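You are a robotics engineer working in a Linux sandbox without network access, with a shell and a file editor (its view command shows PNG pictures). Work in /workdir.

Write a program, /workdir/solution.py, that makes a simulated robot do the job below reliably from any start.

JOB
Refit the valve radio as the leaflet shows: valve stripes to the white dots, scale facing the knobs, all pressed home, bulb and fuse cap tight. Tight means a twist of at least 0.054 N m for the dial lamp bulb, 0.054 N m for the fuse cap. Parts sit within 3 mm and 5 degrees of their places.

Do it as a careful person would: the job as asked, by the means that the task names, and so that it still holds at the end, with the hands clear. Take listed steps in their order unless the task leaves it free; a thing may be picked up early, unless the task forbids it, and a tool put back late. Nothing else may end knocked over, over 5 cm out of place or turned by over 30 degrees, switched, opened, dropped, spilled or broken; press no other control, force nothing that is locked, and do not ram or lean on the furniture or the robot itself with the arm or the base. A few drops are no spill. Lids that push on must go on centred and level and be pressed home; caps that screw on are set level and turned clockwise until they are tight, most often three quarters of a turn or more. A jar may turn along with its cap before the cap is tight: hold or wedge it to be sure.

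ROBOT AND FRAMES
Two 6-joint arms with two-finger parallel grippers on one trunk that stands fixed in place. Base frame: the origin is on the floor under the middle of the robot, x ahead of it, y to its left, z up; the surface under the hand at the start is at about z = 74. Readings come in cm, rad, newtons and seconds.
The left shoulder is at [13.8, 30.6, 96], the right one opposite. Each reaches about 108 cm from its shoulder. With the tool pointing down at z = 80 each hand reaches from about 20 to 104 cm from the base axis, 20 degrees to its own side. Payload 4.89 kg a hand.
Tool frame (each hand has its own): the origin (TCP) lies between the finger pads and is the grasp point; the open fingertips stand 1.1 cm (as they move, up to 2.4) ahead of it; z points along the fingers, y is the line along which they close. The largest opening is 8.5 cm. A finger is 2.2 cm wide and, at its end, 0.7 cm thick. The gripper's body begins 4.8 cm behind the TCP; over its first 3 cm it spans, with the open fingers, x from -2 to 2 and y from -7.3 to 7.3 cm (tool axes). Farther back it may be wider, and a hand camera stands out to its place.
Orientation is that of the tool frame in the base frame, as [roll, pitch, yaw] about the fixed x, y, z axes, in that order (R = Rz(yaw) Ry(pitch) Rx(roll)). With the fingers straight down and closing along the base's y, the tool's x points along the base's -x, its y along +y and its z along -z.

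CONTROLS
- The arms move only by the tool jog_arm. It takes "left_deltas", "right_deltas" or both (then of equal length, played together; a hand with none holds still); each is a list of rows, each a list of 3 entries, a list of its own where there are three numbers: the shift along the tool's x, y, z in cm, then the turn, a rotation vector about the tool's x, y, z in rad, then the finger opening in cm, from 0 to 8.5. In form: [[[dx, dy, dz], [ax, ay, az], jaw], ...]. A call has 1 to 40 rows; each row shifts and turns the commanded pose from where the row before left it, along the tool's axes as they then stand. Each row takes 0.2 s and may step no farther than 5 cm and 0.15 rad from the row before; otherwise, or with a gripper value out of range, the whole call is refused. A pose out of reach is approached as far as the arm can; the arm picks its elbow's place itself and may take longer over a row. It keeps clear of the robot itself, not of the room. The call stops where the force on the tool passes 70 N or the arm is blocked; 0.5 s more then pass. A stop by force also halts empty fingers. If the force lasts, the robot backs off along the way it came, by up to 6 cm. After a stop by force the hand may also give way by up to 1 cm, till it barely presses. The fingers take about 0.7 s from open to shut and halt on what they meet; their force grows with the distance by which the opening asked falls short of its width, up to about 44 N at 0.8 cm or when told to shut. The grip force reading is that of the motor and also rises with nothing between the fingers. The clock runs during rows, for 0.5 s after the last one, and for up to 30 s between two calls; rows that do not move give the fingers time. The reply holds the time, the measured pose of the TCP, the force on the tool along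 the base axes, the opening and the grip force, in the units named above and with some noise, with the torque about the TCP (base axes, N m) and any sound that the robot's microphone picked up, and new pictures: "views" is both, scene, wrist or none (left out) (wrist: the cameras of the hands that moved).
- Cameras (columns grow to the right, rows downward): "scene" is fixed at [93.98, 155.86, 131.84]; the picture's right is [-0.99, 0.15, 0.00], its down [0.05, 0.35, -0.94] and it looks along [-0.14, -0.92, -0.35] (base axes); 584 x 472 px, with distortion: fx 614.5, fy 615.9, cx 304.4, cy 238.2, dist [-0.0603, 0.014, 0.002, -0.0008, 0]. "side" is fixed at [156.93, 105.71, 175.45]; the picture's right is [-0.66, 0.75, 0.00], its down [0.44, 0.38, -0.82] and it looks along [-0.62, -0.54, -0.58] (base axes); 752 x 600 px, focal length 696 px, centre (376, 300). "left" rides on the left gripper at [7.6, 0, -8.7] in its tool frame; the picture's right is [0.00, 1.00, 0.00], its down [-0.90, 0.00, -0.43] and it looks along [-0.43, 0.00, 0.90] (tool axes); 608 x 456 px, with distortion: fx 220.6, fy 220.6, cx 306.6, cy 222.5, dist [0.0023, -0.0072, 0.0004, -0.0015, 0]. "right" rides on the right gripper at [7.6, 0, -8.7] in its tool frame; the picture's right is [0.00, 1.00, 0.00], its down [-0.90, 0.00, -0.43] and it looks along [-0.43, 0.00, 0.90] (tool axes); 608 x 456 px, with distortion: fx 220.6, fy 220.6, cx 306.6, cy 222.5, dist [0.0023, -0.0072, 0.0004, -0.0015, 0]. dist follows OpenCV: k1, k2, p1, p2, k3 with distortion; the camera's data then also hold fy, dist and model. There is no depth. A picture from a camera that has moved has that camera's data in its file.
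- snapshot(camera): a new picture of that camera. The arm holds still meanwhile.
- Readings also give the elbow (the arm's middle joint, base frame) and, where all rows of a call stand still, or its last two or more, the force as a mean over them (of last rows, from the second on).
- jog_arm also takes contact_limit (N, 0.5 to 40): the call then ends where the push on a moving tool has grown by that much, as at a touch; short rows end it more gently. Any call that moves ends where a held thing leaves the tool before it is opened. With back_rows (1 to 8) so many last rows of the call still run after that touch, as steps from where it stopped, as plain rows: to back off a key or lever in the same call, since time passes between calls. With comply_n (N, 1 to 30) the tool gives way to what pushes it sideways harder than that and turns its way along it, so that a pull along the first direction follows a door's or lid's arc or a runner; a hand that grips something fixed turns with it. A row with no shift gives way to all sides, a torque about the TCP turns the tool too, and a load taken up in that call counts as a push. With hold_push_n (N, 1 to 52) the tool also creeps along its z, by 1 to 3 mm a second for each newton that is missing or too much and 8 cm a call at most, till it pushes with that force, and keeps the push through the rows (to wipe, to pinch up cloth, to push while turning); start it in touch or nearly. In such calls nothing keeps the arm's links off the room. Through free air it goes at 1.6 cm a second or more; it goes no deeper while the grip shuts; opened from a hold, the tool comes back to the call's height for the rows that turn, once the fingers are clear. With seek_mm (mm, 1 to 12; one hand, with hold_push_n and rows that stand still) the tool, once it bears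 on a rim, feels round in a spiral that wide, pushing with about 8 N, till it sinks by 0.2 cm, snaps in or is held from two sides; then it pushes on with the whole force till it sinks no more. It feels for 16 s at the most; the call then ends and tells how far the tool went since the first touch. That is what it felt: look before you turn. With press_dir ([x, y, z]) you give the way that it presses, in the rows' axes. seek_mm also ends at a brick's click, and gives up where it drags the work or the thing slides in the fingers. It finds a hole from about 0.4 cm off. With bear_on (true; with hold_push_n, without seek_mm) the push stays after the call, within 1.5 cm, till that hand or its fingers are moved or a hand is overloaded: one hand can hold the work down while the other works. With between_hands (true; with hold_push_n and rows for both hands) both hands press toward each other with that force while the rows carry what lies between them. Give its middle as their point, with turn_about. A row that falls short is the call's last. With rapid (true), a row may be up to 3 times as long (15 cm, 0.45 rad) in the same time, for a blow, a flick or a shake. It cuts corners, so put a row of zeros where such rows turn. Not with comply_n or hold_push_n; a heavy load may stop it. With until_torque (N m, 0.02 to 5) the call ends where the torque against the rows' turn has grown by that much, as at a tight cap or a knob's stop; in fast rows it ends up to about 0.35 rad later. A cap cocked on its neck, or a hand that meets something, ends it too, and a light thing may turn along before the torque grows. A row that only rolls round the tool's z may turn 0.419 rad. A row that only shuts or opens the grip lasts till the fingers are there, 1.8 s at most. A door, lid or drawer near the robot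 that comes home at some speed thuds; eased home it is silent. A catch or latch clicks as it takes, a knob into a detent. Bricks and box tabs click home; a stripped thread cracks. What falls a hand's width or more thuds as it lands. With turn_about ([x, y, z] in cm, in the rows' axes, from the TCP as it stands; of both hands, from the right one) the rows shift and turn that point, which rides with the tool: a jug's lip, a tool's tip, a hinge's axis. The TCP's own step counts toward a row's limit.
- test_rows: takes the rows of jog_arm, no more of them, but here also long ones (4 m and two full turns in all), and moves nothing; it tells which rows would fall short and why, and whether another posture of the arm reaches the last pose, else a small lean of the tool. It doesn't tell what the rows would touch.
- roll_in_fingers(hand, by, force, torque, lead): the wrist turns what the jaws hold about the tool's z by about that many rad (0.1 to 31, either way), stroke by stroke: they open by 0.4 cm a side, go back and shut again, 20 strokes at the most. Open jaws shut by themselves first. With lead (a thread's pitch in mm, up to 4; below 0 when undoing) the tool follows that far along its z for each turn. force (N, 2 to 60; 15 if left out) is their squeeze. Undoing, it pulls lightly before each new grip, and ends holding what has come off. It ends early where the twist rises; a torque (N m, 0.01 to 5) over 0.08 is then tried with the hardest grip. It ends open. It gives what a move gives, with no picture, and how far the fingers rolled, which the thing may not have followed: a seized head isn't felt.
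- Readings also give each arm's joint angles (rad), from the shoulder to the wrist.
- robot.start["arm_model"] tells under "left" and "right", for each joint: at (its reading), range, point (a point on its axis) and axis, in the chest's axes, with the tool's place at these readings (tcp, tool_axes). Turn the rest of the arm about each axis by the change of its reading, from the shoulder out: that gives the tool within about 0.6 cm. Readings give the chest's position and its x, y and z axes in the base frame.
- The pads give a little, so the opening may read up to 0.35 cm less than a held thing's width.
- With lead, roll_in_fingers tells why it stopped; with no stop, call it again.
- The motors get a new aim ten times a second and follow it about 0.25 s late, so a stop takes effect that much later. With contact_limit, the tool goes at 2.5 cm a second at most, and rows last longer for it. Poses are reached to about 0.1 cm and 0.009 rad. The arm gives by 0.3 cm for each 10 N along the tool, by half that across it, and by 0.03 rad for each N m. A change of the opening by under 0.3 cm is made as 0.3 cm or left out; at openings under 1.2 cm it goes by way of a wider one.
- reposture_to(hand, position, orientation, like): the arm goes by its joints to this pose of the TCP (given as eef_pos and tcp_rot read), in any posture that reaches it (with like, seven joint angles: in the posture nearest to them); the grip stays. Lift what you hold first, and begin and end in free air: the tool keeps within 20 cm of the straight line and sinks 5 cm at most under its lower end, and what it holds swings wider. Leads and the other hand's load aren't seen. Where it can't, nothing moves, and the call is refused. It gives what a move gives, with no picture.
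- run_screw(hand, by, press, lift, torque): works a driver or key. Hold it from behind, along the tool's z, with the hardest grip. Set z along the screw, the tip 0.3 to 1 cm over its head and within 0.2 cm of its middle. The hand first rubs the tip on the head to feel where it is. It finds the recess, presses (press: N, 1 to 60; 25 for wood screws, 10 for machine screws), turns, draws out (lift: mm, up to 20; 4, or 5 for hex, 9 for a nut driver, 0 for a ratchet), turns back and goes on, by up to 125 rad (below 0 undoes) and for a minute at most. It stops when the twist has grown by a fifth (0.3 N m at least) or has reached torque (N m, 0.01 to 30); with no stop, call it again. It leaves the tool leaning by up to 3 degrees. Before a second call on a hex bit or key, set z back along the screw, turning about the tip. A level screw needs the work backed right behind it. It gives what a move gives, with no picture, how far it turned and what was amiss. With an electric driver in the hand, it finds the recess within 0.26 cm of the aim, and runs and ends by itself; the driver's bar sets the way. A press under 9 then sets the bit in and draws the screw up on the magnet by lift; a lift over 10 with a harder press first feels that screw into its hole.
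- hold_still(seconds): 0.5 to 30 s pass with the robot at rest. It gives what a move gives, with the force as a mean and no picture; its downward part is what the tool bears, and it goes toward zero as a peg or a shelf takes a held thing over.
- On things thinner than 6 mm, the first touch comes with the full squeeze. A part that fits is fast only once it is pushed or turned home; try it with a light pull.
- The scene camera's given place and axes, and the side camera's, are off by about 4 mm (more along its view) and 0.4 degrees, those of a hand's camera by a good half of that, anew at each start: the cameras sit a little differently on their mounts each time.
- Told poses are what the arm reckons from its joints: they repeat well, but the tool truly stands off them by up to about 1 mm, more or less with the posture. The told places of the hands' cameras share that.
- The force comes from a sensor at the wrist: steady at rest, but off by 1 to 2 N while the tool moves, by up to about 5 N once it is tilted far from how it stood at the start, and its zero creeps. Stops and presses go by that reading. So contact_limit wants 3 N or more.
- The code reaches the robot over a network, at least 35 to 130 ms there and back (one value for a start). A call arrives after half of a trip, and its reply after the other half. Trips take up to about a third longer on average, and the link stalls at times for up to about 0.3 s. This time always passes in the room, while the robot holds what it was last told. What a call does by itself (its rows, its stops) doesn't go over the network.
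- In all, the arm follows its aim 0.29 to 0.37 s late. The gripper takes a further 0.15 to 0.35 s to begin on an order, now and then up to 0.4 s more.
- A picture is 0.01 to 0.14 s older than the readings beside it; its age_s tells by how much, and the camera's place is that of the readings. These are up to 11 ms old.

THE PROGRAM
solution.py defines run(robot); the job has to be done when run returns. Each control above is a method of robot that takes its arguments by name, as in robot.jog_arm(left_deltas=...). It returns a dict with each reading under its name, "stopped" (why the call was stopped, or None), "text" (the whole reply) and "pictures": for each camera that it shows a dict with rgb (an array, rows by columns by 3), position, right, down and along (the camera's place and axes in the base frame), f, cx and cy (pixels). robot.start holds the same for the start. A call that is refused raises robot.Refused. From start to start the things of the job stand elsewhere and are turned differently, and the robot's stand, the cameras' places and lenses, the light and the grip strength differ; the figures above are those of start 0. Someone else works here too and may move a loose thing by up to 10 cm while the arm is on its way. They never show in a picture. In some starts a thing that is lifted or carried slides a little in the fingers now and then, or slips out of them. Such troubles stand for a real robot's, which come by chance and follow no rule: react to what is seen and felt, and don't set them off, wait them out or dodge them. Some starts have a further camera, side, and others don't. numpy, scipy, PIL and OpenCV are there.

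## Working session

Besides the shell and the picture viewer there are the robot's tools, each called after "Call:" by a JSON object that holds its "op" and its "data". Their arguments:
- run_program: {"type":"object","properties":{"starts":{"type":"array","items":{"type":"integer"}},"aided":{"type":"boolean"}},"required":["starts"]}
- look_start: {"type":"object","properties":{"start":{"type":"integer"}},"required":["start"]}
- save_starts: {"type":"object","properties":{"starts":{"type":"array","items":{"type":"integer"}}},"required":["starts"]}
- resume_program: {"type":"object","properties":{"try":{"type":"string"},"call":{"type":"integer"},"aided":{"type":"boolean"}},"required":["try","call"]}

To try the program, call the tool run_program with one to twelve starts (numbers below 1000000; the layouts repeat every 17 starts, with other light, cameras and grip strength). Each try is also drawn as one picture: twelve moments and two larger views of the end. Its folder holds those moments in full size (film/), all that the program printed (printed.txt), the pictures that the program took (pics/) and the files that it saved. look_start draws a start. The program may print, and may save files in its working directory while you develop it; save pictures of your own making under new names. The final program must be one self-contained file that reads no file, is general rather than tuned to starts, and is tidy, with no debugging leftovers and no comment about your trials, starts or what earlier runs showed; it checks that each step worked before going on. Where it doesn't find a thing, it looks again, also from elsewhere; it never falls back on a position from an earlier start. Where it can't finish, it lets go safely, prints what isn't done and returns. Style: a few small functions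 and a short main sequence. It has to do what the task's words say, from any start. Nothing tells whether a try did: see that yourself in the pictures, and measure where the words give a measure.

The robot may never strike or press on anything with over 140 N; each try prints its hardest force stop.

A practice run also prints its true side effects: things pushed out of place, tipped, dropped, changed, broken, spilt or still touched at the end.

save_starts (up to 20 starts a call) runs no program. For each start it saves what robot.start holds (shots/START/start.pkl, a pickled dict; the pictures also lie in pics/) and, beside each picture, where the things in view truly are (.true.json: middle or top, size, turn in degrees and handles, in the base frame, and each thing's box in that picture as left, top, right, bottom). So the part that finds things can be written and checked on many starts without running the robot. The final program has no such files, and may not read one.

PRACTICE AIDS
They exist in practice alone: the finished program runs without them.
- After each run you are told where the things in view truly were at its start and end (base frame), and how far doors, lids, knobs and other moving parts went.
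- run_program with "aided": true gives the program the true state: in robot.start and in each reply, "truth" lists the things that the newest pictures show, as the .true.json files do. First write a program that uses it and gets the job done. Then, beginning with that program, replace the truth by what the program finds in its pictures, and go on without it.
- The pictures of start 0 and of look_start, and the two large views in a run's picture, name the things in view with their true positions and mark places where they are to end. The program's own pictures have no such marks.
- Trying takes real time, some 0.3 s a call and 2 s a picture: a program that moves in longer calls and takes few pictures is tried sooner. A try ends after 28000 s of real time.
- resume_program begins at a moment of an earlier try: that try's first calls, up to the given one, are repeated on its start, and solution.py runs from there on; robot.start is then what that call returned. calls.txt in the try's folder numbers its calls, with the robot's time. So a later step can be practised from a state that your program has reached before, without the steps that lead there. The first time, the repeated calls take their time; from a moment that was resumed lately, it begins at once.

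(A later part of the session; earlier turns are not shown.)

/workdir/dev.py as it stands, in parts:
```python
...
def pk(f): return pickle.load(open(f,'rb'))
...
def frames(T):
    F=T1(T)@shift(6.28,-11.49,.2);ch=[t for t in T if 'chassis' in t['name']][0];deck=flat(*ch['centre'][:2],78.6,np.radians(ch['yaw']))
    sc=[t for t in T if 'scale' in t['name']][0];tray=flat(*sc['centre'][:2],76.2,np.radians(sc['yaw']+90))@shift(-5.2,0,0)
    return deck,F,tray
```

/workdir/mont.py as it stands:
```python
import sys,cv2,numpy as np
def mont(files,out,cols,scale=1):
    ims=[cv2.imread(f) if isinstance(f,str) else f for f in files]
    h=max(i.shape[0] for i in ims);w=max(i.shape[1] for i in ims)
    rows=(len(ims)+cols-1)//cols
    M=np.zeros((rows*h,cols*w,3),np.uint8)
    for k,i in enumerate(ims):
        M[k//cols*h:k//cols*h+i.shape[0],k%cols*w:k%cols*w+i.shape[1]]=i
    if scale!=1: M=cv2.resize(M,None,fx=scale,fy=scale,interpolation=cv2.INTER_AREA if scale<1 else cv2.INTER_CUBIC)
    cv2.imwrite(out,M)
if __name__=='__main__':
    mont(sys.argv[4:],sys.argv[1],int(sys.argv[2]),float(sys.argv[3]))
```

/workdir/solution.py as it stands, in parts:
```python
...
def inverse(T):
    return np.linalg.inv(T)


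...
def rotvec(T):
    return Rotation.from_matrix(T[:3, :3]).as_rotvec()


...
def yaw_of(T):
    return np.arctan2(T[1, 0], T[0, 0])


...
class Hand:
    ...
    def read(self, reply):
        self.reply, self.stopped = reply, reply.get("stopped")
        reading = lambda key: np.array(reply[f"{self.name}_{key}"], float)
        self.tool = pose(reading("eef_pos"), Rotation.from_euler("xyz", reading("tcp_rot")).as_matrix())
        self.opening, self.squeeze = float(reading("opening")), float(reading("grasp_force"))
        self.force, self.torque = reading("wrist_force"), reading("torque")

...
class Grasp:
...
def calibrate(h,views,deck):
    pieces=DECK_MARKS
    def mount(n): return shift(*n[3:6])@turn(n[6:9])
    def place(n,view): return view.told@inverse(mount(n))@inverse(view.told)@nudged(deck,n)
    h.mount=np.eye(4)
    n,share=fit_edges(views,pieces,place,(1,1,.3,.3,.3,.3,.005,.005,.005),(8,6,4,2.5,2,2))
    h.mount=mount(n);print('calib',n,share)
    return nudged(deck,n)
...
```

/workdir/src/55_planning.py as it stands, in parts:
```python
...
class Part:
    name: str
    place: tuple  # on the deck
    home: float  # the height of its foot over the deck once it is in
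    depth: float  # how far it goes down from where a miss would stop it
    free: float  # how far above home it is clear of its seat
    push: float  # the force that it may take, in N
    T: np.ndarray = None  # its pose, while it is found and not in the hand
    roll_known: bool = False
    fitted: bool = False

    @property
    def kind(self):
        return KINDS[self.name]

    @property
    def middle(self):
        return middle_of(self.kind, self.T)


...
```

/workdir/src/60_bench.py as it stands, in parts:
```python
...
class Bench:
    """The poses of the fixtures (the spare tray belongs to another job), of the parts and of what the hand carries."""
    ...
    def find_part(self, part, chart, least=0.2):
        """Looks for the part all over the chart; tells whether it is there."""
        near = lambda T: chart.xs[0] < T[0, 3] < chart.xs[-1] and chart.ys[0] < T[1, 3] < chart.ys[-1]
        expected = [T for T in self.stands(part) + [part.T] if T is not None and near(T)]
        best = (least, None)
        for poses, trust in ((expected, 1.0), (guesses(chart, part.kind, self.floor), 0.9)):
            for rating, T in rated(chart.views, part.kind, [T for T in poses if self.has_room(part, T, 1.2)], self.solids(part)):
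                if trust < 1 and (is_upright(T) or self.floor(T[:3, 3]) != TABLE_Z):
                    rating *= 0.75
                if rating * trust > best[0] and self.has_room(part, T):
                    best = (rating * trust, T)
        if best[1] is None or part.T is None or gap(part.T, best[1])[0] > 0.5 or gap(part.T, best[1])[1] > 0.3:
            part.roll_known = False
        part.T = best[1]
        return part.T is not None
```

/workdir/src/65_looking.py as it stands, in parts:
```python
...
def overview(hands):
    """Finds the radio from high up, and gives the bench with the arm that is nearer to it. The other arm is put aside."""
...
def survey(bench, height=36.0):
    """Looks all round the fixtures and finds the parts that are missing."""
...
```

```bash
cd /workdir && cat dev.py; echo ------; cat t3.py; echo -----; cat t2.py; ls; ls runs | tail -30
```

```text
import glob,pickle,sys,time,json
import numpy as np
np.set_printoptions(precision=3,suppress=True,linewidth=220)
for _f in sorted(glob.glob('/workdir/src/[0-8]*.py')): exec(compile(open(_f).read(),_f,'exec'))
from mont import mont
def pk(f): return pickle.load(open(f,'rb'))
def rd(s): return glob.glob(f'runs/00[45]_start{s}')[0]
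class FakeHand:
    def __init__(s): s.mount=np.eye(4);s.grey=np.array([115,110,100.],'f4')
def mkview(p,hand): return View(p,hand,pose(p['tp'],p['tR']),p['open'])
def survey(s):
    h=FakeHand();V=[mkview(pk(f),h) for f in sorted(glob.glob(rd(s)+'/s[0-9][0-9].pkl'))];h.grey=bench_grey(V[:7]).astype('f4');return V,pk(rd(s)+'/truth.pkl')
def draw(view,items,zoom=3,half=None,centre=None,gamma=.7):
    im=(255*(view.rgb/255)**gamma).astype('u1')[:,:,::-1]
    if half:
        c=np.round(view.project(np.array(centre,float))).astype(int);o=c-half
        im=cv2.warpAffine(im,np.array([[1.,0,-o[0]],[0,1,-o[1]]]),(2*half,2*half))
    else:o=np.zeros(2)
    im=cv2.resize(im,None,fx=zoom,fy=zoom,interpolation=cv2.INTER_CUBIC)
    for pieces,T in items:
        pts,n=outline(view,pieces,T)
        for u in (view.project(apply(T,pts))-o+.5)*zoom-.5:
            if 0<=u[0]<im.shape[1]-1 and 0<=u[1]<im.shape[0]-1: im[int(u[1]+.5),int(u[0]+.5)]=(0,255,0)
    return im
def label(im,t): im=im.copy();cv2.putText(im,str(t),(3,13),0,.42,(0,0,0),3);cv2.putText(im,str(t),(3,13),0,.42,(0,255,255),1);return im
def lying0(x,y,z,yaw,roll=0,dip=0):
    "yaw: direction from foot to top"
    return shift(x,y,z)@turn(Z*yaw)@turn(Y*(np.pi/2-dip))@turn(Z*roll)
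def fit_shape(cases,make,shape,sslack,reaches=(4,3,2,2,1.5)):
    """cases: list of (views, place(n)->T, slack). shared shape params; same vertex topology. returns shape, ns"""
    shape=np.array(shape,float);s0=shape.copy();ns=[np.zeros(len(c[2])) for c in cases];m=len(shape)
    for reach in reaches:
        H=np.diag(1/np.array(sslack,float)**2);g=(shape-s0)/np.array(sslack,float)**2;store=[]
        for ci,(views,place,slack) in enumerate(cases):
            # barycentric trick: append derivative columns to vertices
            P0=make(shape);D=[make(shape+1e-3*e) for e in np.eye(m)]
            rows=[];ms=[];ws=[]
            for v in views:
                T=place(ns[ci]);pts,nr=outline(v,P0,T)
                if not len(pts):continue
                allv=np.concatenate(P0);dv=np.array([(np.concatenate(d)-allv)/1e-3 for d in D])
                # find segment for each point
                segs=[];o=0
                for vs in P0:
                    r=cv2.convexHull(v.project(apply(T,vs)).astype('f4'),returnPoints=False)[:,0]+o;segs+=list(zip(r,np.roll(r,-1)));o+=len(vs)
                segs=np.array(segs);A=allv[segs[:,0]];B=allv[segs[:,1]]-A
                t=np.clip(((pts[:,None]-A)*B).sum(2)/((B*B).sum(1)+1e-12),0,1);k=np.linalg.norm(A+t[...,None]*B-pts[:,None],axis=2).argmin(1);t=t[np.arange(len(k)),k][:,None]
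                dp=dv[:,segs[k,0]]*(1-t)+dv[:,segs[k,1]]*t
                px=v.project(apply(T,pts));e,w=nearest_edges(v,px,nr,reach);mi=dot(px-e,nr)
                J=[dot(v.project(apply(T,pts+1e-3*d))-px,nr)/1e-3 for d in dp]+[dot(v.project(apply(place(ns[ci]+1e-4*u),pts))-px,nr)/1e-4 for u in np.eye(len(slack))]
                rows.append(np.array(J).T);ms.append(mi);ws.append(w/(1+(mi/(.3*reach))**2))
            if not rows: store.append(None);continue
            J=np.concatenate(rows);mi=np.concatenate(ms);w=np.concatenate(ws);HH=J.T*w@J;gg=J.T*w@mi
            pr=1/np.array(slack,float)**2;Hn=np.linalg.inv(HH[m:,m:]+np.diag(pr));gn=gg[m:]+pr*ns[ci]
            H=H+HH[:m,:m]-HH[:m,m:]@Hn@HH[m:,:m];g=g+gg[:m]-HH[:m,m:]@Hn@gn;store.append((Hn,gn,HH[m:,:m]))
        ds=-np.linalg.solve(H,g);shape=shape+ds
        for ci,st in enumerate(store):
            if st: ns[ci]=ns[ci]-st[0]@(st[1]+st[2]@ds)
    return shape,ns
def ortho(views,frame,xs,ys,mode='near'):
    P=plane_points(frame,xs,ys);acc=0;W=1e-9
    for v in views:
        px=v.project(P);d=P-v.camera[:3,3];w=v.shows(px)*(abs(d[...,2])/dot(d,d))**8*1e12
        acc=acc+sample(v.rgb,px)*w[...,None];W=W+w
    return (255*(acc/W[...,None]/255)**.7).astype('u1')[::-1,:,::-1].copy()
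def T1(T):
    a=[t for t in T if 'aerial' in t['name']][0];return flat(*a['centre'][:2],76.2,np.radians(a['yaw']-90))
def calib(V,deck):
    h=V[0].hand
    def mount(n): return shift(*n[3:6])@turn(n[6:9])
    def place(n,view): return view.told@inverse(mount(n))@inverse(view.told)@nudged(deck,n)
    h.mount=np.eye(4)
    n,share=fit_edges(V,DECK_MARKS,place,(1,1,.3,.3,.3,.3,.005,.005,.005),(8,6,4,2.5,2,2))
    h.mount=mount(n);return nudged(deck,n)
def frames(T):
    F=T1(T)@shift(6.28,-11.49,.2);ch=[t for t in T if 'chassis' in t['name']][0];deck=flat(*ch['centre'][:2],78.6,np.radians(ch['yaw']))
    sc=[t for t in T if 'scale' in t['name']][0];tray=flat(*sc['centre'][:2],76.2,np.radians(sc['yaw']+90))@shift(-5.2,0,0)
    return deck,F,tray
------
from dev import *
import os
L=pk('labels.pkl')
def scene(s):
    f=f'v/scene{s}.pkl'
    if os.path.exists(f): d=pk(f)
    else:
        V,T=survey(s);deck,rack,tray=frames(T);deck=calib(V[:12],deck);W=V[:7]+V[12:14]
        rack,_=fit_flat(W,RACK_MARKS,rack);tray,_=fit_flat(W,TRAY_MARKS,tray);C=Chart(W,deck[:3,3],60,1/3)
        P=apply(inverse(rack),plane_points(np.eye(4),C.xs,C.ys));P2=apply(inverse(tray),plane_points(np.eye(4),C.xs,C.ys))
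        m=C.match(SPARE_LOOK,compass(90),1,12,(np.hypot(P[...,0],P[...,1])>14)&(np.hypot(P[...,0],P[...,1])<32))[0];G,q=fit_flat(W,SPARE_MARKS,flat(m[1],m[2],76.2,m[3]))
        if G[:3,0]@rack[:3,0]<0:G=G@turn(Z*np.pi)
        m=C.match(LEAFLET_LOOK,compass(90))[0];leaf,_=fit_flat(W,LEAFLET_MARKS,flat(m[1],m[2],74,m[3]))
        parts=[]
        for l in L:
            if l[0]==s:
                k='coil can' if l[1]=='coil' else l[1];Tp=l[3]
                if l[2]['tilt']<45: Tp=flat(*Tp[:3,3],np.radians(l[2]['yaw']-90))
                else:
                    c=l[2]['centre'];K=KINDS[k];nar=k=='plug' and c[2]>75.2
                    Tp=lying(K,c[0],c[1],74+(K.half[0] if nar else K.half[1] if k=='plug' else max(K.half[0],1.42)),np.arctan2(Tp[1,2],Tp[0,2]),np.pi/2*nar)
                parts.append((k,Tp))
        def floor(P):
            z=np.full(P.shape[:-1],TABLE_Z)
            for F,hx,hy in ((deck,17.5,11.3),(rack,9,15),(tray,9,15),(G,8,14)):
                q=apply(inverse(F),P);z[(abs(q[...,0])<hx)&(abs(q[...,1])<hy)]=np.nan
            return z
        R=[r for r in rated(W,KINDS['bulb'],guesses(C,KINDS['bulb'],floor)) if not is_upright(r[1]) and all(np.linalg.norm(middle_of(KINDS[k],Tp)[:2]-r[1][:2,3])>3.5 for k,Tp in parts if k=='detector')]
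        parts.append(('bulb',R[0][1]));parts.append(('aerial',rack@shift(*AERIAL_HOLE,-PIN)))
        d=dict(deck=deck,rack=rack,tray=tray,spare=G,leaf=leaf,parts=parts);pickle.dump(d,open(f,'wb'))
    return d
def seats(deck,k,n):
    xy,z={'aerial':((-15,9.5),-1.25),'scale':((3,10),0),'coil can':(PLATES[1+n%2],-1.25),'capacitor':(PLATES[0],-1.25),'bulb':(LAMP_HOLDER,2.0),'plug':((-7.5,-8),-1.25),
      'screening can':(((13,6.5)[n%2],VALVE_Y),.05),'fuse':(FUSE_HOLDER,.2),'fuse cap':(FUSE_HOLDER,1.4),'knob':(SHAFTS[n%3],.2)}.get(k) or ((VALVE_X[k],VALVE_Y),-1.25)
    return [deck@flat(*xy,z,a) for a in compass(KINDS[k].symmetry or 24)]
ORDER=['aerial','scale','coil can','coil can','capacitor','bulb','detector','output','rectifier','mixer','amplifier','screening can','screening can','fuse','plug','fuse cap','knob','knob','knob']
def setup(s):
    d=scene(s);deck,rack,tray=d['deck'],d['rack'],d['tray'];side=1 if deck[1,3]>0 else -1
    parts=[Part(k,T,True) for k,T in d['parts']]+[Part('scale',tray@flat(*SCALE_PLACE,0,-np.pi/2)),Part('fuse',tray@shift(*FUSE_PLACE,-1.4)),Part('fuse cap',tray@shift(*CAP_PLACE,0))]+[Part('knob',tray@shift(*p,0)) for p in KNOB_PLACES]+[Part('screening can',tray@shift(*p,0)) for p in CAN_PLACES]
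    fixed=deck_solids(deck)+[slab(rack,18,30),slab(tray,18,30),slab(d['spare'],15,28),block(d['leaf']@LEAFLET_SHEET,(-21,21),(0,30),(-2,.3))]+[post(d['spare'],2.5,y,1.8,6) for y in(-9.2,0,9.2)]
    return d,side,parts,fixed
if __name__=='__main__':
  for s in map(int,sys.argv[1:]):
    d,side,parts,fixed=setup(s);deck,rack=d['deck'],d['rack'];o=[];t0=time.time()
    for n,k in enumerate(ORDER):
        p=[q for q in parts if q.name==k and not q.fitted][0];S=fixed+[body(q.kind,q.T) for q in parts if q is not p]
        G=grasps(S,side,p);goals=seats(deck,k,n)
        if k=='screening can': S2=fixed+[body(q.kind,q.T) for q in parts if q is not p and q.name not in('mixer','amplifier')]
        m=next(pairings(S,side,[g for g in G if g.firm],goals),None)
        tl=lambda m:'%d'%round(np.degrees(np.arccos(np.clip(-m.hold[2,2],-1,1))))
        if m: r=tl(m)
        else:
            holes=[rack@flat(*h,-PIN,a) for h in RACK_HOLES[:6] if distances(S[len(fixed):],apply(rack,(*h,1))[None])[0]>2 for a in compass(12)]
            m=next(pairings(S,side,G,holes),None)
            r='H'+tl(m) if m else 'R' if G else 'NONE'+str(apply(inverse(rack),p.middle)[:2].round().astype(int).tolist())
        if r!='0':o.append(k[:3]+':'+r)
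        p.T,p.fitted=goals[0],True
    print(s,*o,'%.0fs'%(time.time()-t0),flush=True)
-----
from dev import *
L=pk('labels.pkl')
def inside(F,P,hx,hy):
    q=apply(inverse(F),P);return (abs(q[...,0])<hx)&(abs(q[...,1])<hy)
for s in map(int,sys.argv[1:]):
    V,T=survey(s);deck,rack,tray=frames(T);deck=calib(V[:12],deck);W=V[:7]+V[12:14]
    rack,_=fit_flat(W,RACK_MARKS,rack);tray,_=fit_flat(W,TRAY_MARKS,tray)
    def floor(P):
        z=np.full(P.shape[:-1],TABLE_Z)
        for F,hx,hy in ((deck,17.5,11.3),(rack,9,15),(tray,9,15),(rack@shift(-22,0,0),8,14)): z[inside(F,P,hx,hy)]=np.nan
        return z
    t0=time.time();C=Chart(W,deck[:3,3],55,1/3);o=[]
    taken=[]
    for k in ('capacitor','plug','mixer','detector','coil can','output','amplifier','rectifier','bulb','aerial'):
        K=KINDS[k];seeds=[rack@shift(x,y,-PIN) for x,y in ([PLUG_HOLE]+RACK_HOLES if k=='plug' else [AERIAL_HOLE] if k=='aerial' else [] if k=='bulb' else RACK_HOLES)]
        R=rated(W,K,guesses(C,K,floor)+seeds)
        keep=[]
        for r,G in R:
            ax=apply(G,np.outer(np.linspace(1,K.height-.7,6),Z))
            if all(np.linalg.norm(ax[:,None,:2]-a[:,:2],axis=2).min()>1.2 for a in taken):
                keep.append((r,G))
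                if len(keep)<=1+(k=='coil can'): taken.append(ax)
        R=keep
        lab=[l for l in L if l[0]==s and l[1] in k]
        def tag(r,G):
            c=middle_of(K,G)
            for l in lab:
                if np.linalg.norm(c-l[2]['centre'])<1.5 and G[:3,2]@l[3][:3,2]>.9: return '%d*%s'%(100*r,'^' if is_upright(G) else '')
            return '%d%s'%(100*r,'^' if is_upright(G) else '')
        o.append(k[:3]+':'+','.join(tag(*r) for r in R[:3 if k!='coil can' else 4]))
    print(s,*o,'%.0fs'%(time.time()-t0),flush=True)
ba0.pkl
ba0.py
col.pkl
col.py
dev.py
ex1.py
ex2.py
ex3.py
ex4.py
ex5.py
ex6.py
ex7.py
geo.py
lab.py
labels.pkl
lib0.py
meas.py
mk.sh
mont.py
o1.py
o2.py
o3.py
o4.py
o5.py
o6.py
o7.py
o8.py
ortho.py
pics
runs
shots
solution.py
src
start0
t1.py
t2.py
t3.py
t4.py
v
xlib.py
003_start0
004_start0
004_start1
004_start2
004_start3
004_start4
004_start5
004_start6
004_start7
004_start8
005_start10
005_start11
005_start12
005_start13
005_start14
005_start15
005_start16
005_start9
006_start12
007_start12
008_start12
009_start2
010_start12
011_start12
012_start12
013_start12
014_start12
015_start12
016_start2
017_start6
```

```bash
cd /workdir && ls runs/017_start6 runs/017_start6/pics | head -40; head -20 runs/017_start6/calls.txt | cut -c1-200; cat runs/017_start6/pics/*right.json | head -c 600; cat xlib.py | head -60; df -h . | tail -1
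```

```text
runs/017_start6:
cal0.pkl
cal0.png
cal1.pkl
cal1.png
cal2.pkl
cal2.png
calls.txt
e1.pkl
e1.png
film
film.png
pics
printed.txt
solution.py

runs/017_start6/pics:
000_left.json
000_left.png
000_right.json
000_right.png
000_scene.json
000_scene.png
000_side.json
000_side.png
004_left.json
004_left.png
006_left.json
006_left.png
009_left.json
009_left.png
011_left.json
011_left.png
012_left.json
012_left.png
021_left.json
021_left.png
022_left.json
022_left.png
023_left.json
1 3.0 s jog_arm
2 6.9 s jog_arm
3 6.9 s snapshot
4 10.8 s jog_arm
5 10.8 s snapshot
6 14.7 s jog_arm
7 14.7 s snapshot
8 18.2 s jog_arm
9 18.2 s snapshot
10 18.2 s snapshot
11 20.1 s jog_arm
12 22.1 s jog_arm
13 25.0 s jog_arm
14 28.8 s jog_arm
15 30.1 s jog_arm
16 31.5 s jog_arm
17 31.6 s snapshot
18 31.7 s snapshot
19 31.8 s snapshot
20 37.6 s jog_arm
{"position": [48.45, 0.37, 112.77], "right": [-0.0011, 1.0, 0.0011], "down": [0.903, 0.0006, 0.4296], "along": [0.4296, 0.0014, -0.903], "f": 220.6, "cx": 306.6, "cy": 222.5, "fy": 220.6, "dist": [0.0023, -0.0072, 0.0004, -0.0015, 0], "model": "radial", "age_s": 0.104}# experiment helpers
import pickle,time
np.set_printoptions(precision=3,suppress=True,linewidth=220)
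def down(p,yaw): return aimed(p,-Z,heading(yaw))
def swing(h,goal,rest=1):
    (a,b),ok=backward(h.side,np.array([h.tool,goal]))
    if not ok[1]: print('UNREACH',goal[:3,3],b);return False
    n=1
    while True:
        P=list(forward(h.side,a+(b-a)*np.arange(n+1)[:,None]/n)[0])
        if all(gap(P[i],P[i+1])[0]<4.5 and gap(P[i],P[i+1])[1]<.14 for i in range(n)):break
        n+=1+n//8
    return h.play(P[1:]+[goal]*rest)
def say(h,tag='',ref=None,text=False):
    p=h.tool[:3,3] if ref is None else apply(inverse(ref),h.tool[:3,3])
    print(tag,'t%.0f'%h.reply['time'],'p',p.round(2),'F',h.force.round(1),'T',h.torque.round(3),'op',h.opening,h.squeeze,h.stopped or '')
    if text: print('   ',[l for l in h.reply['text'].split('\n') if not l.startswith(('left_','right_','chest','time'))])
def snap(h,tag):
    P=h.robot.snapshot(camera=h.name)['pictures'][h.name]
    P['tp'],P['tR'],P['hand'],P['open']=h.tool[:3,3],h.tool[:3,:3],h.name,h.opening
    pickle.dump(P,open(f'{tag}.pkl','wb'));cv2.imwrite(f'{tag}.png',P['rgb'][:,:,::-1])
    return View(P,h,h.tool,h.opening)
def tru(robot,name,d=None):
    return [t for t in (d or robot.start)['truth'] if name in t['name']]
def calibrate(h,views,deck):
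    pieces=DECK_MARKS
    def mount(n): return shift(*n[3:6])@turn(n[6:9])
    def place(n,view): return view.told@inverse(mount(n))@inverse(view.told)@nudged(deck,n)
    h.mount=np.eye(4)
    n,share=fit_edges(views,pieces,place,(1,1,.3,.3,.3,.3,.005,.005,.005),(8,6,4,2.5,2,2))
    h.mount=mount(n);print('calib',n,share)
    return nudged(deck,n)
def setup(robot):
    ch=tru(robot,'chassis')[0]
    nm=['left','right'] if ch['centre'][1]>0 else ['right','left']
    h,o=Hand(robot,nm[0]),Hand(robot,nm[1])
    o.line(pose([30,40*o.side,112],o.tool[:3,:3]))
    deck=flat(*ch['centre'][:2],DECK_Z,np.radians(ch['yaw']))
    r=deck[:3,3]-shoulder(h.side);az=np.arctan2(r[1],r[0])
    V=[]
    for k,a in enumerate((-1.7,0,1.7)):
        g=down(apply(deck,(0,-1,13)),az+np.pi+a)
        swing(h,g,2);V.append(snap(h,f'cal{k}'))
    h.grey=bench_grey(V).astype('f4')
    deck=calibrate(h,V,deck)
    print('deck',deck[:3,3],np.degrees(yaw_of(deck)),ch)
    return h,deck
def rel(h,ref,yaw0=0):
    T=inverse(ref)@h.tool
    return T[:3,3].round(2)
def probe(h,g,deck,depth=1.0,lim=6,tag=''):
    "g = tool pose with the pins just on the surface"
    h.line(shift(0,0,.4)@g,step=2,rest=1);h.settle(shift(0,0,.4)@g)
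    h.line(shift(0,0,-depth)@g,step=.1,contact_limit=lim);h.rest()
    print(tag,'sunk',(h.tool[:3,3]-g[:3,3])@deck[:3,:3],'F',(h.force@deck[:3,:3]).round(1),'Tz',h.torque[2], 'stop' if h.stopped else '')
def extra(h): return [l for l in h.reply['text'].split('\n') if not l.startswith(('left_','right_','chest','time','left j','right j'))]
def look_truth(h,name,tag=None):
    d=h.robot.snapshot(camera=h.name)
    P=d['pictures'][h.name];P['tp'],P['tR'],P['hand'],P['open']=h.tool[:3,3],h.tool[:3,:3],h.name,h.opening
    P['truth']=d.get('truth')
/dev/vda        252G  2.5G   79G   4% /
```

```bash
cd /workdir && cat > mk.sh <<'EOF'
#!/bin/bash
# ./mk.sh [options as python dict]  -> debug build;  ./mk.sh final -> clean build
if [ "$1" == "final" ]; then cat src/[0-8]*.py > solution.py; else
(cat src/[0-8]*.py; echo; echo; echo "OPT=dict($1)"; cat dbg.py) > solution.py; fi
python -c "import ast;ast.parse(open('solution.py').read())"
EOF
cat > dbg.py <<'EOF'
# ---- development logging (not part of the final program)
import pickle,time,os,traceback,copy,io
np.set_printoptions(precision=2,suppress=True,linewidth=220)
class _Rec:
    def __init__(s,robot,n=0):
        s.r,s.n,s.t,s.truth=robot,n,robot.start['time'],{}
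        s.start,s.Refused=robot.start,robot.Refused
        s.f=open('log.pkl','wb') if not getattr(robot,'offline',0) else None
        s.put('start',{},robot.start)
    def put(s,name,kw,d):
        s.t=d.get('time',s.t)
        for t in d.get('truth') or []: s.truth[t['name']]=t
        s.last=d
        if s.f:
            e=dict(d);e['pictures']={k:dict(p,rgb=cv2.imencode('.png',np.ascontiguousarray(p['rgb']))[1].tobytes()) for k,p in (d.get('pictures') or {}).items()}
            pickle.dump((s.n,name,kw,e),s.f);s.f.flush()
    def __getattr__(s,name):
        def call(**kw):
            d=getattr(s.r,name)(**kw);s.n+=1;s.put(name,kw,d)
            x=[l for l in d.get('text','').split('\n') if l.startswith('heard')]
            if x: _log('   ',*x)
            return d
        return call
_R=None;_depth=[0];_LOG=None
def _log(*a):
    global _LOG
    line='%4d %4.0fs c%3.0f '%(_R.n,_R.t,time.process_time())+'  '*_depth[0]+' '.join(map(str,a))
    if getattr(_R.r,'offline',0): print(line)
    else:
        _LOG=_LOG or open('log.txt','w');_LOG.write(line+'\n');_LOG.flush()
def _p(T):
    if T is None: return 'None'
    return '(%.2f %.2f %.2f %s)'%(*T[:3,3],('up yaw%.0f tilt%.1f'%(np.degrees(yaw_of(T)),np.degrees(np.arccos(min(1,T[2,2]))))) if T[2,2]>.9 else 'ax%.0f el%.0f'%(np.degrees(np.arctan2(T[1,2],T[0,2])),np.degrees(np.arcsin(T[2,2]))))
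def _g(m):
    if m is None: return 'None'
    return 'tilt%.0f z%.1f x%.1f w%.2f sl%.1f c%.1f goal%s'%(np.degrees(np.arccos(np.clip(-m.hold[2,2],-1,1))),m.hold[2,3],np.hypot(*m.hold[:2,3]),m.width,m.slack,m.cost,_p(m.goal))
def _wrap(name,before=None,after=None):
    f=globals().get(name) if '.' not in name else getattr(globals()[name.split('.')[0]],name.split('.')[1])
    if f is None: return
    def g(*a,**k):
        if before: _log(name,before(*a,**k))
        _depth[0]+=bool(before)
        try: r=f(*a,**k)
        except Trouble as e:
            if not getattr(e,'seen',0): _log('!!',name,e);e.seen=1
            raise
        finally: _depth[0]-=bool(before)
        if after: _log(name+' ->',after(r,*a,**k))
        return r
    if '.' in name: setattr(globals()[name.split('.')[0]],name.split('.')[1],g)
    else: globals()[name]=g
def _err(part):
    "nearest truth item of that name"
    if part.T is None: return ''
    key={'plug':'plug','fuse':'cartridge','bulb':'#','fuse cap':'#'}.get(part.name,part.name)
    c=[t for n,t in _R.truth.items() if key in n and 'centre' in t]
    if not c: return ''
    t=min(c,key=lambda t:np.linalg.norm(part.middle-t['centre']))
    return 'err%s tyaw%s ttilt%s'%(part.middle-t['centre'],t.get('yaw'),t.get('tilt'))
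def _dump(bench,tag):
    if getattr(_R.r,'offline',0): return
    r=bench.hand.robot;bench.hand.robot=None;rep=bench.hand.reply;bench.hand.reply=None
    d=dict(n=_R.n,hand=dict(bench.hand.__dict__),parts=[dict(p.__dict__) for p in bench.parts],rest={k:v for k,v in bench.__dict__.items() if k not in('hand','parts','load','grasp')})
    pickle.dump(d,open(f'state_{tag}.pkl','wb'));bench.hand.robot,bench.hand.reply=r,rep
def _restore(robot,f):
    d=pickle.load(open(f,'rb'));hand=Hand.__new__(Hand);hand.__dict__.update(d['hand']);hand.robot=robot
    if not getattr(robot.r,'offline',0): hand.read(robot.start)
    bench=Bench(hand);bench.__dict__.update(d['rest'])
    for p,q in zip(bench.parts,d['parts']):
        for k in q:
            if k not in('place','home','depth','free','push'): setattr(p,k,q[k])
    robot.n=d['n'];return bench
exec(open('/workdir/dbg_wraps.py').read())
_run=run
def run(robot):
    global _R
    _R=_Rec(robot)
    try:
        if 'state' in OPT or 'only' in OPT or 'upto' in OPT:
            if 'state' in OPT: bench=_restore(_R,OPT['state'].replace('/workdir/','') if getattr(robot,'offline',0) else OPT['state'])
            else:
                bench=overview([Hand(_R,'left'),Hand(_R,'right')]);calibrate(bench);survey(bench)
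            for i,part in enumerate(bench.parts):
                if not part.fitted and i in OPT.get('only',range(OPT.get('upto',19))): fit(bench,part)
            _dump(bench,'end')
        else: _run(_R)
    except Exception: 
        print(traceback.format_exc()[-900:]);_log(traceback.format_exc())
    print('calls',_R.n,'time',_R.t,'cpu',round(time.process_time()))
EOF
cat > dbg_wraps.py <<'EOF'
_wrap('overview',lambda h:'',lambda b,h:(b.hand.name,{k:_p(v) for k,v in b.frames.items()}))
_wrap('calibrate',None,lambda r,b:(b.hand.mount[:3,3],rotvec(b.hand.mount)*57.3,_p(b.frames['deck']),[(t['centre'],t['yaw']) for n,t in _R.truth.items() if 'chassis' in n]))
_wrap('survey',lambda b,*a:'',lambda r,b,*a:({k:_p(v) for k,v in b.frames.items()},len(b.bystanders)))
_wrap('Bench.find_part',None,lambda r,b,p,*a:f'{p.name} {_p(p.T)} r{getattr(p,"rating",0):.2f} {_err(p)}')
_wrap('search',lambda b,p,l:(p.name,l))
_wrap('inspect',lambda b,p:p.name,lambda r,b,p:f'{_p(p.T)} roll_known {p.roll_known} {_err(p)}')
_wrap('next_move',None,lambda r,b,p,o,*a:f'{len(o)} options; {_g(r[0])} seat={r[1]}')
_wrap('pick',lambda b,p,g,v:_g(g),lambda r,b,*a:f'open {b.hand.opening}')
def _ml(b): _ml.h=b.grasp.hold.copy();_ml.d=b.frames['deck'].copy();return ''
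_wrap('measure_load',_ml,lambda r,b:f'hold change {(_ml.h@inverse(b.grasp.hold))[:3,3]} {rotvec(_ml.h@inverse(b.grasp.hold))*57.3} deck {(inverse(_ml.d)@b.frames["deck"])[:3,3]}')
_wrap('set_in',lambda b,g,*a:(_p(g),a))
_wrap('ease_down',None,lambda r,h,*a:f'height {r:.2f} F{h.force} at {h.tool[:3,3]}')
_wrap('drag_plan',None,lambda r,*a:r and r[1:])
_wrap('drag',lambda *a:'')
_wrap('screw_tight',lambda *a:'',lambda *a:'ok')
_wrap('recover',lambda *a:'')
def _fit(b,p): _dump(b,'%02d'%b.parts.index(p));return '#%d %s'%(b.parts.index(p),p.name)
_wrap('fit',_fit)
EOF
python - <<'EOF'
import re
s=open('/workdir/src/60_bench.py').read()
s=s.replace("        part.T = best[1]\n","        part.rating, part.T = best\n")
open('/workdir/src/60_bench.py','w').write(s)
s=open('/workdir/src/55_planning.py').read()
s=s.replace("    roll_known: bool = False\n","    rating: float = 0.0  # how well the pictures bore that pose out\n    roll_known: bool = False\n")
open('/workdir/src/55_planning.py','w').write(s)
EOF
cat > replay.py <<'EOF'
"""python replay.py runs/NNN_startS [state tag] : replays recorded replies through the current code"""
import sys,pickle,glob,numpy as np,cv2
def load(run):
    out=[];f=open(run+'/log.pkl','rb')
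    while 1:
        try: out.append(pickle.load(f))
        except Exception: return out
def full(d): return dict(d,pictures={k:dict(p,rgb=cv2.imdecode(np.frombuffer(p['rgb'],'u1'),1)) for k,p in d['pictures'].items()})
class Diverged(Exception): pass
class Replay:
    offline=1
    class Refused(Exception): pass
    def __init__(s,run,n=0):
        s.L=load(run);s.start=full(s.L[0][3]);s.i=1
        if n: s.i=[i for i,e in enumerate(s.L) if e[0]>n][0]
    def __getattr__(s,name):
        def call(**kw):
            if s.i>=len(s.L) or s.L[s.i][1]!=name: raise Diverged(f'{s.i} wanted {name}')
            s.i+=1;return full(s.L[s.i-1][3])
        return call
def env(opt={}):
    G={'OPT':opt,'__name__':'sol'}
    for f in sorted(glob.glob('/workdir/src/[0-8]*.py'))+['/workdir/dbg.py']: exec(compile(open(f).read(),f,'exec'),G)
    return G
if __name__=='__main__':
    run=sys.argv[1];opt={};n=0
    if len(sys.argv)>2: opt['state']=f'{run}/state_{sys.argv[2]}.pkl';n=pickle.load(open(opt['state'],'rb'))['n']
    env(opt)['run'](Replay(run,n))
EOF
./mk.sh "upto=19"
```

```text
(no output)
```

Call:
{"op": "run_program", "data": {"starts": [12,2], "aided": true}}

```text
start 12: the program ran to its end; ended at 31 s after 18 calls; force stops 0; side effects: none; picture: runs/018_start12/film.png
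truly, at the start (base frame, cm): radio chassis middle [73.4, 28.5, 78.8], turned -135.0 degrees; mains fuse middle [41.6, 16.6, 76.4], turned -132.0 degrees; tuning scale middle [41.2, 8.7, 81.2], turned 138.0 degrees; rectifier valve middle [102.2, 40.1, 75.5], turned -172.0 degrees; output valve middle [107.4, 53.1, 75.5], turned -45.0 degrees; detector valve middle [82.9, 52.8, 78.7], turned 164.0 degrees; amplifier valve middle [97.2, 34.7, 75.4], turned 26.0 degrees; mixer valve middle [72.3, 57.0, 75.4], turned -141.0 degrees; square coil can middle [73.3, 49.0, 75.5], turned 46.0 degrees; square coil can middle [76.7, 66.0, 75.5], turned -137.0 degrees; smoothing capacitor middle [87.7, 57.3, 78.6], turned -45.0 degrees; voltage plug middle [92.3, 61.6, 76.8], turned -72.0 degrees; telescopic aerial middle [102.7, 51.1, 80.1], turned -45.0 degrees; round screening can middle [57.4, 9.6, 79.5], turned -132.0 degrees; round screening can middle [53.2, 4.9, 79.5], turned -132.0 degrees; control knob middle [52.7, 13.4, 77.1], turned -132.0 degrees
truly, at the end (base frame, cm): radio chassis middle [73.4, 28.5, 78.8], turned -135.0 degrees; tuning scale middle [41.2, 8.7, 81.2], turned 138.0 degrees; rectifier valve middle [102.2, 40.1, 75.5], turned -172.0 degrees; output valve middle [107.4, 53.1, 75.5], turned -45.0 degrees; detector valve middle [82.9, 52.8, 78.7], turned 164.0 degrees; amplifier valve middle [97.2, 34.7, 75.4], turned 26.0 degrees; mixer valve middle [72.3, 57.0, 75.4], turned -141.0 degrees; square coil can middle [73.3, 49.0, 75.5], turned 46.0 degrees; square coil can middle [76.7, 66.0, 75.5], turned -137.0 degrees; smoothing capacitor middle [87.7, 57.3, 78.6], turned -45.0 degrees; voltage plug middle [92.3, 61.6, 76.8], turned -72.0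 degrees; telescopic aerial middle [102.7, 51.1, 80.1], turned -45.0 degrees; round screening can middle [57.4, 9.6, 79.5], turned -132.0 degrees; round screening can middle [53.2, 4.9, 79.5], turned -132.0 degrees; control knob middle [52.7, 13.4, 77.1], turned -132.0 degrees; control knob middle [49.1, 9.3, 77.1], turned -132.0 degrees
   0    0s c  0 overview 
  18   30s c 14   !! overview the radio, its trays and its leaflet are not all in sight
Traceback (most recent call last):
  File "solution.py", line 1660, in run
    bench=overview([Hand(_R,'left'),Hand(_R,'right')]);calibrate(bench);survey(bench)
  File "solution.py", line 1621, in g
    try: r=f(*a,**k)
           ~^^^^^^^^
  File "solution.py", line 1149, in overview
    raise Trouble("the radio, its trays and its leaflet are not all in sight")
<run_path>.Trouble: the radio, its trays and its leaflet are not all in sight

  18   30s c 14 Traceback (most recent call last):
  File "solution.py", line 1660, in run
    bench=overview([Hand(_R,'left'),Hand(_R,'right')]);calibrate(bench);survey(bench)
  File "solution.py", line 1621, in g
    try: r=f(*a,**k)
           ~^^^^^^^^
  File "solution.py", line 1149, in overview
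    raise Trouble("the radio, its trays and its leaflet are not all in sight")
<run_path>.Trouble: the radio, its trays and its leaflet are not all in sight

calls 18 time 30.4 cpu 14

start 2: the program ran to its end; ended at 29 s after 18 calls; force stops 0; side effects: none; picture: runs/018_start2/film.png
truly, at the start (base frame, cm): radio chassis middle [73.4, 28.5, 78.8], turned -135.0 degrees; mains fuse middle [40.5, 15.7, 76.4], turned -140.0 degrees; tuning scale middle [38.9, 7.9, 81.2], turned 130.0 degrees; rectifier valve middle [98.3, 46.7, 79.6], turned -45.0 degrees; output valve middle [68.8, 56.1, 75.5], turned -23.0 degrees; detector valve middle [72.5, 50.3, 75.4], turned 98.0 degrees; amplifier valve middle [88.8, 71.7, 75.4], turned -156.0 degrees; mixer valve middle [95.2, 36.7, 75.4], turned 144.0 degrees; square coil can middle [92.1, 61.7, 78.5], turned -45.0 degrees; square coil can middle [77.9, 67.6, 75.5], turned 109.0 degrees; smoothing capacitor middle [108.1, 46.1, 75.5], turned -3.0 degrees; voltage plug middle [69.7, 44.3, 75.0], turned -61.0 degrees; telescopic aerial middle [102.7, 51.1, 80.1], turned -45.0 degrees; round screening can middle [55.0, 6.3, 79.5], turned -140.0 degrees; round screening can middle [50.2, 2.3, 79.5], turned -140.0 degrees; control knob middle [51.0, 10.8, 77.1], turned -140.0 degrees
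truly, at the end (base frame, cm): radio chassis middle [73.4, 28.5, 78.8], turned -135.0 degrees; tuning scale middle [38.9, 7.9, 81.2], turned 130.0 degrees; rectifier valve middle [98.3, 46.7, 79.6], turned -45.0 degrees; output valve middle [68.8, 56.1, 75.5], turned -23.0 degrees; detector valve middle [72.5, 50.3, 75.4], turned 98.0 degrees; amplifier valve middle [88.8, 71.7, 75.4], turned -156.0 degrees; mixer valve middle [95.2, 36.7, 75.4], turned 144.0 degrees; square coil can middle [92.1, 61.7, 78.5], turned -45.0 degrees; square coil can middle [77.9, 67.6, 75.5], turned 109.0 degrees; smoothing capacitor middle [108.1, 46.1, 75.5], turned -3.0 degrees; voltage plug middle [69.7, 44.3, 75.0], turned -61.0 degrees; telescopic aerial middle [102.7, 51.1, 80.1], turned -45.0 degrees; round screening can middle [55.0, 6.3, 79.5], turned -140.0 degrees; round screening can middle [50.2, 2.3, 79.5], turned -140.0 degrees; control knob middle [51.0, 10.8, 77.1], turned -140.0 degrees; control knob middle [46.8, 7.3, 77.1], turned -140.0 degrees
   0    0s c  0 overview 
  18   29s c 14   !! overview the radio, its trays and its leaflet are not all in sight
Traceback (most recent call last):
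  File "solution.py", line 1660, in run
    bench=overview([Hand(_R,'left'),Hand(_R,'right')]);calibrate(bench);survey(bench)
  File "solution.py", line 1621, in g
    try: r=f(*a,**k)
           ~^^^^^^^^
  File "solution.py", line 1149, in overview
    raise Trouble("the radio, its trays and its leaflet are not all in sight")
<run_path>.Trouble: the radio, its trays and its leaflet are not all in sight

  18   29s c 14 Traceback (most recent call last):
  File "solution.py", line 1660, in run
    bench=overview([Hand(_R,'left'),Hand(_R,'right')]);calibrate(bench);survey(bench)
  File "solution.py", line 1621, in g
    try: r=f(*a,**k)
           ~^^^^^^^^
  File "solution.py", line 1149, in overview
    raise Trouble("the radio, its trays and its leaflet are not all in sight")
<run_path>.Trouble: the radio, its trays and its leaflet are not all in sight

calls 18 time 28.8 cpu 14
```

```bash
cd /workdir && sed -i "s/getattr(robot,'offline',0)/_off(robot)/g; s/getattr(_R.r,'offline',0)/_off(_R.r)/g; s/getattr(robot.r,'offline',0)/_off(robot.r)/g" dbg.py && sed -i "s/^class _Rec:/def _off(r): return type(r).__name__=='Replay'\nclass _Rec:/" dbg.py && ls runs/018_start12/pics && python -c "
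from mont import mont
import glob,cv2
print(open('mont.py').read())
"
```

```text
000_left.json
000_left.png
000_right.json
000_right.png
000_scene.json
000_scene.png
000_side.json
000_side.png
003_left.json
003_left.png
007_right.json
007_right.png
011_left.json
011_left.png
015_right.json
015_right.png
019_left.json
019_left.png
023_right.json
023_right.png
import sys,cv2,numpy as np
def mont(files,out,cols,scale=1):
    ims=[cv2.imread(f) if isinstance(f,str) else f for f in files]
    h=max(i.shape[0] for i in ims);w=max(i.shape[1] for i in ims)
    rows=(len(ims)+cols-1)//cols
    M=np.zeros((rows*h,cols*w,3),np.uint8)
    for k,i in enumerate(ims):
        M[k//cols*h:k//cols*h+i.shape[0],k%cols*w:k%cols*w+i.shape[1]]=i
    if scale!=1: M=cv2.resize(M,None,fx=scale,fy=scale,interpolation=cv2.INTER_AREA if scale<1 else cv2.INTER_CUBIC)
    cv2.imwrite(out,M)
if __name__=='__main__':
    mont(sys.argv[4:],sys.argv[1],int(sys.argv[2]),float(sys.argv[3]))
```

```bash
cd /workdir && python mont.py v/a.png 3 0.7 runs/018_start12/pics/0{03,11,19}_left.png runs/018_start12/pics/0{07,15,23}_right.png
```

```text
(no output)
```

View /workdir/v/a.png

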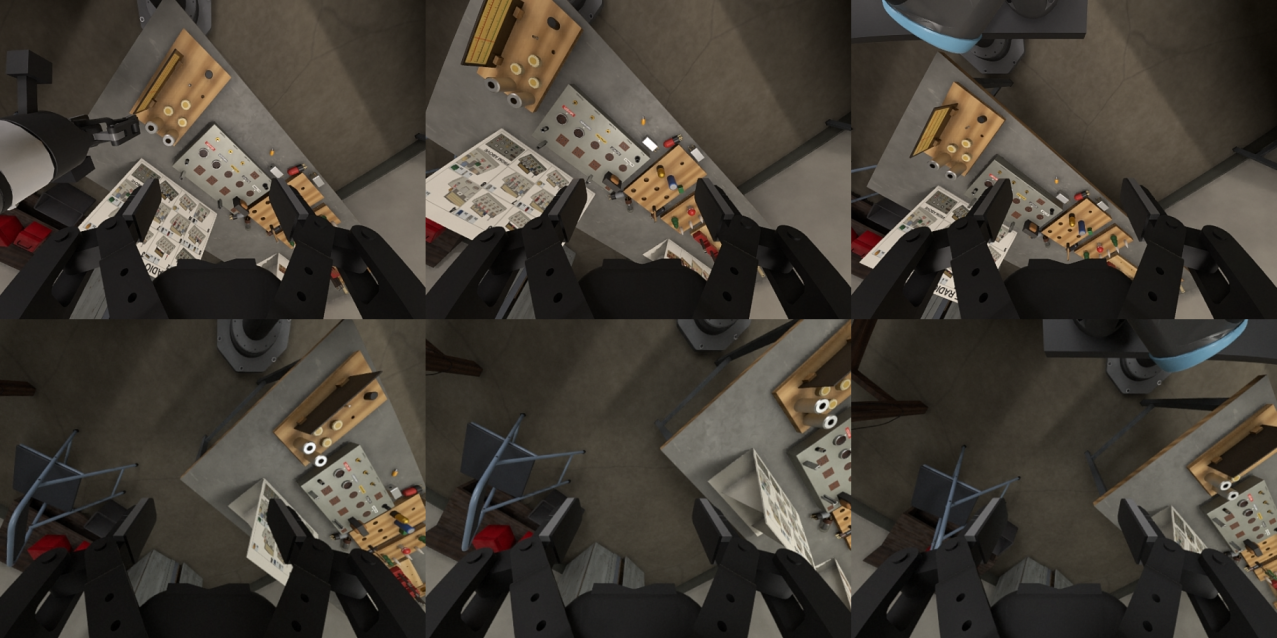

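```bash
cd /workdir && cat > t5.py <<'EOF'
from dev import *
for s in range(17):
    d=pk(f'v/scene{s}.pkl');st=pk(f'shots/{s}/start.pkl');V,T=survey(s)
    print(s,*[(k,d[k][:2,3].round().astype(int).tolist(),round(np.degrees(yaw_of(d[k])))) for k in('deck','rack','tray','leaf')],V[0].hand.grey.round(),np.round(st['left_eef_pos']),np.round(st['right_eef_pos']))
EOF
OMP_NUM_THREADS=1 python t5.py; python mont.py v/a.png 6 0.4 shots/{0..16}/pics/000_scene.png
```

```text
0 ('deck', [77, 25], -135) ('rack', [94, 51], -135) ('tray', [52, 5], -129) ('leaf', [95, 15], -141) [116. 108.  94.] [ 44.  52. 103.] [ 56.  -1. 102.]
1 ('deck', [73, 28], -135) ('rack', [90, 55], -135) ('tray', [49, 7], -151) ('leaf', [84, 13], -139) [106. 103.  92.] [ 43.  49. 100.] [ 56.  -2. 103.]
2 ('deck', [73, 29], -135) ('rack', [90, 55], -135) ('tray', [43, 11], -140) ('leaf', [78, 10], -138) [119. 113. 100.] [ 42.  43. 110.] [ 56.   0. 104.]
3 ('deck', [77, 32], -135) ('rack', [94, 59], -136) ('tray', [51, 16], -139) ('leaf', [89, 20], -136) [115. 106.  91.] [ 45.  51. 106.] [ 56.  -1. 105.]
4 ('deck', [74, 29], 38) ('rack', [90, 55], -135) ('tray', [46, 11], -130) ('leaf', [94, 19], -132) [123. 118. 106.] [ 47.  46. 103.] [ 56.  -1. 110.]
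5 ('deck', [72, -37], 180) ('rack', [102, -31], 178) ('tray', [41, -27], 179) ('leaf', [72, -55], 180) [125. 119. 109.] [ 56.   4. 107.] [ 45. -57. 104.]
6 ('deck', [73, 28], -135) ('rack', [90, 55], -135) ('tray', [48, 10], -136) ('leaf', [86, 15], -138) [111. 108. 101.] [ 54.  50. 107.] [ 56.   0. 104.]
7 ('deck', [65, 35], 135) ('rack', [90, 62], -135) ('tray', [49, 16], -141) ('leaf', [85, 16], -136) [104.  99.  90.] [ 41.  52. 108.] [ 56.   0. 106.]
8 ('deck', [73, 29], -135) ('rack', [90, 55], -135) ('tray', [47, 7], -149) ('leaf', [87, 12], -134) [118. 110.  96.] [ 48.  59. 100.] [ 56.   8. 104.]
9 ('deck', [70, -33], 94) ('rack', [103, -30], 180) ('tray', [40, -30], -176) ('leaf', [79, -58], -175) [81. 78. 70.] [ 56.  -3. 107.] [ 55. -57. 102.]
10 ('deck', [77, 25], -135) ('rack', [94, 51], -135) ('tray', [56, -2], -142) ('leaf', [95, 13], -132) [103. 101.  93.] [ 56.  58. 101.] [ 56.  -1. 108.]
11 ('deck', [70, 24], -58) ('rack', [94, 51], -135) ('tray', [50, 7], -132) ('leaf', [94, 16], -134) [115. 107.  94.] [ 51.  54. 107.] [ 56.  -2. 107.]
12 ('deck', [73, 29], -135) ('rack', [90, 55], -135) ('tray', [45, 13], -131) ('leaf', [83, 10], -135) [104.  98.  90.] [ 54.  50. 104.] [ 47.   4. 100.]
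13 ('deck', [73, 28], -135) ('rack', [90, 55], -135) ('tray', [51, 3], -127) ('leaf', [87, 18], -134) [105.  99.  89.] [ 40.  52. 109.] [ 56.   4. 105.]
14 ('deck', [73, 29], -135) ('rack', [90, 55], -135) ('tray', [43, 11], -135) ('leaf', [83, 12], -135) [99. 94. 85.] [ 52.  55. 102.] [ 56.   2. 103.]
15 ('deck', [77, 25], -135) ('rack', [92, 51], -136) ('tray', [53, 8], -138) ('leaf', [90, 10], -142) [99. 94. 84.] [ 57.  55. 108.] [ 56.   0. 107.]
16 ('deck', [73, 29], -135) ('rack', [90, 56], -137) ('tray', [45, 9], -130) ('leaf', [84, 14], -144) [106.  99.  90.] [ 41.  50. 105.] [ 47.   2. 111.]
```

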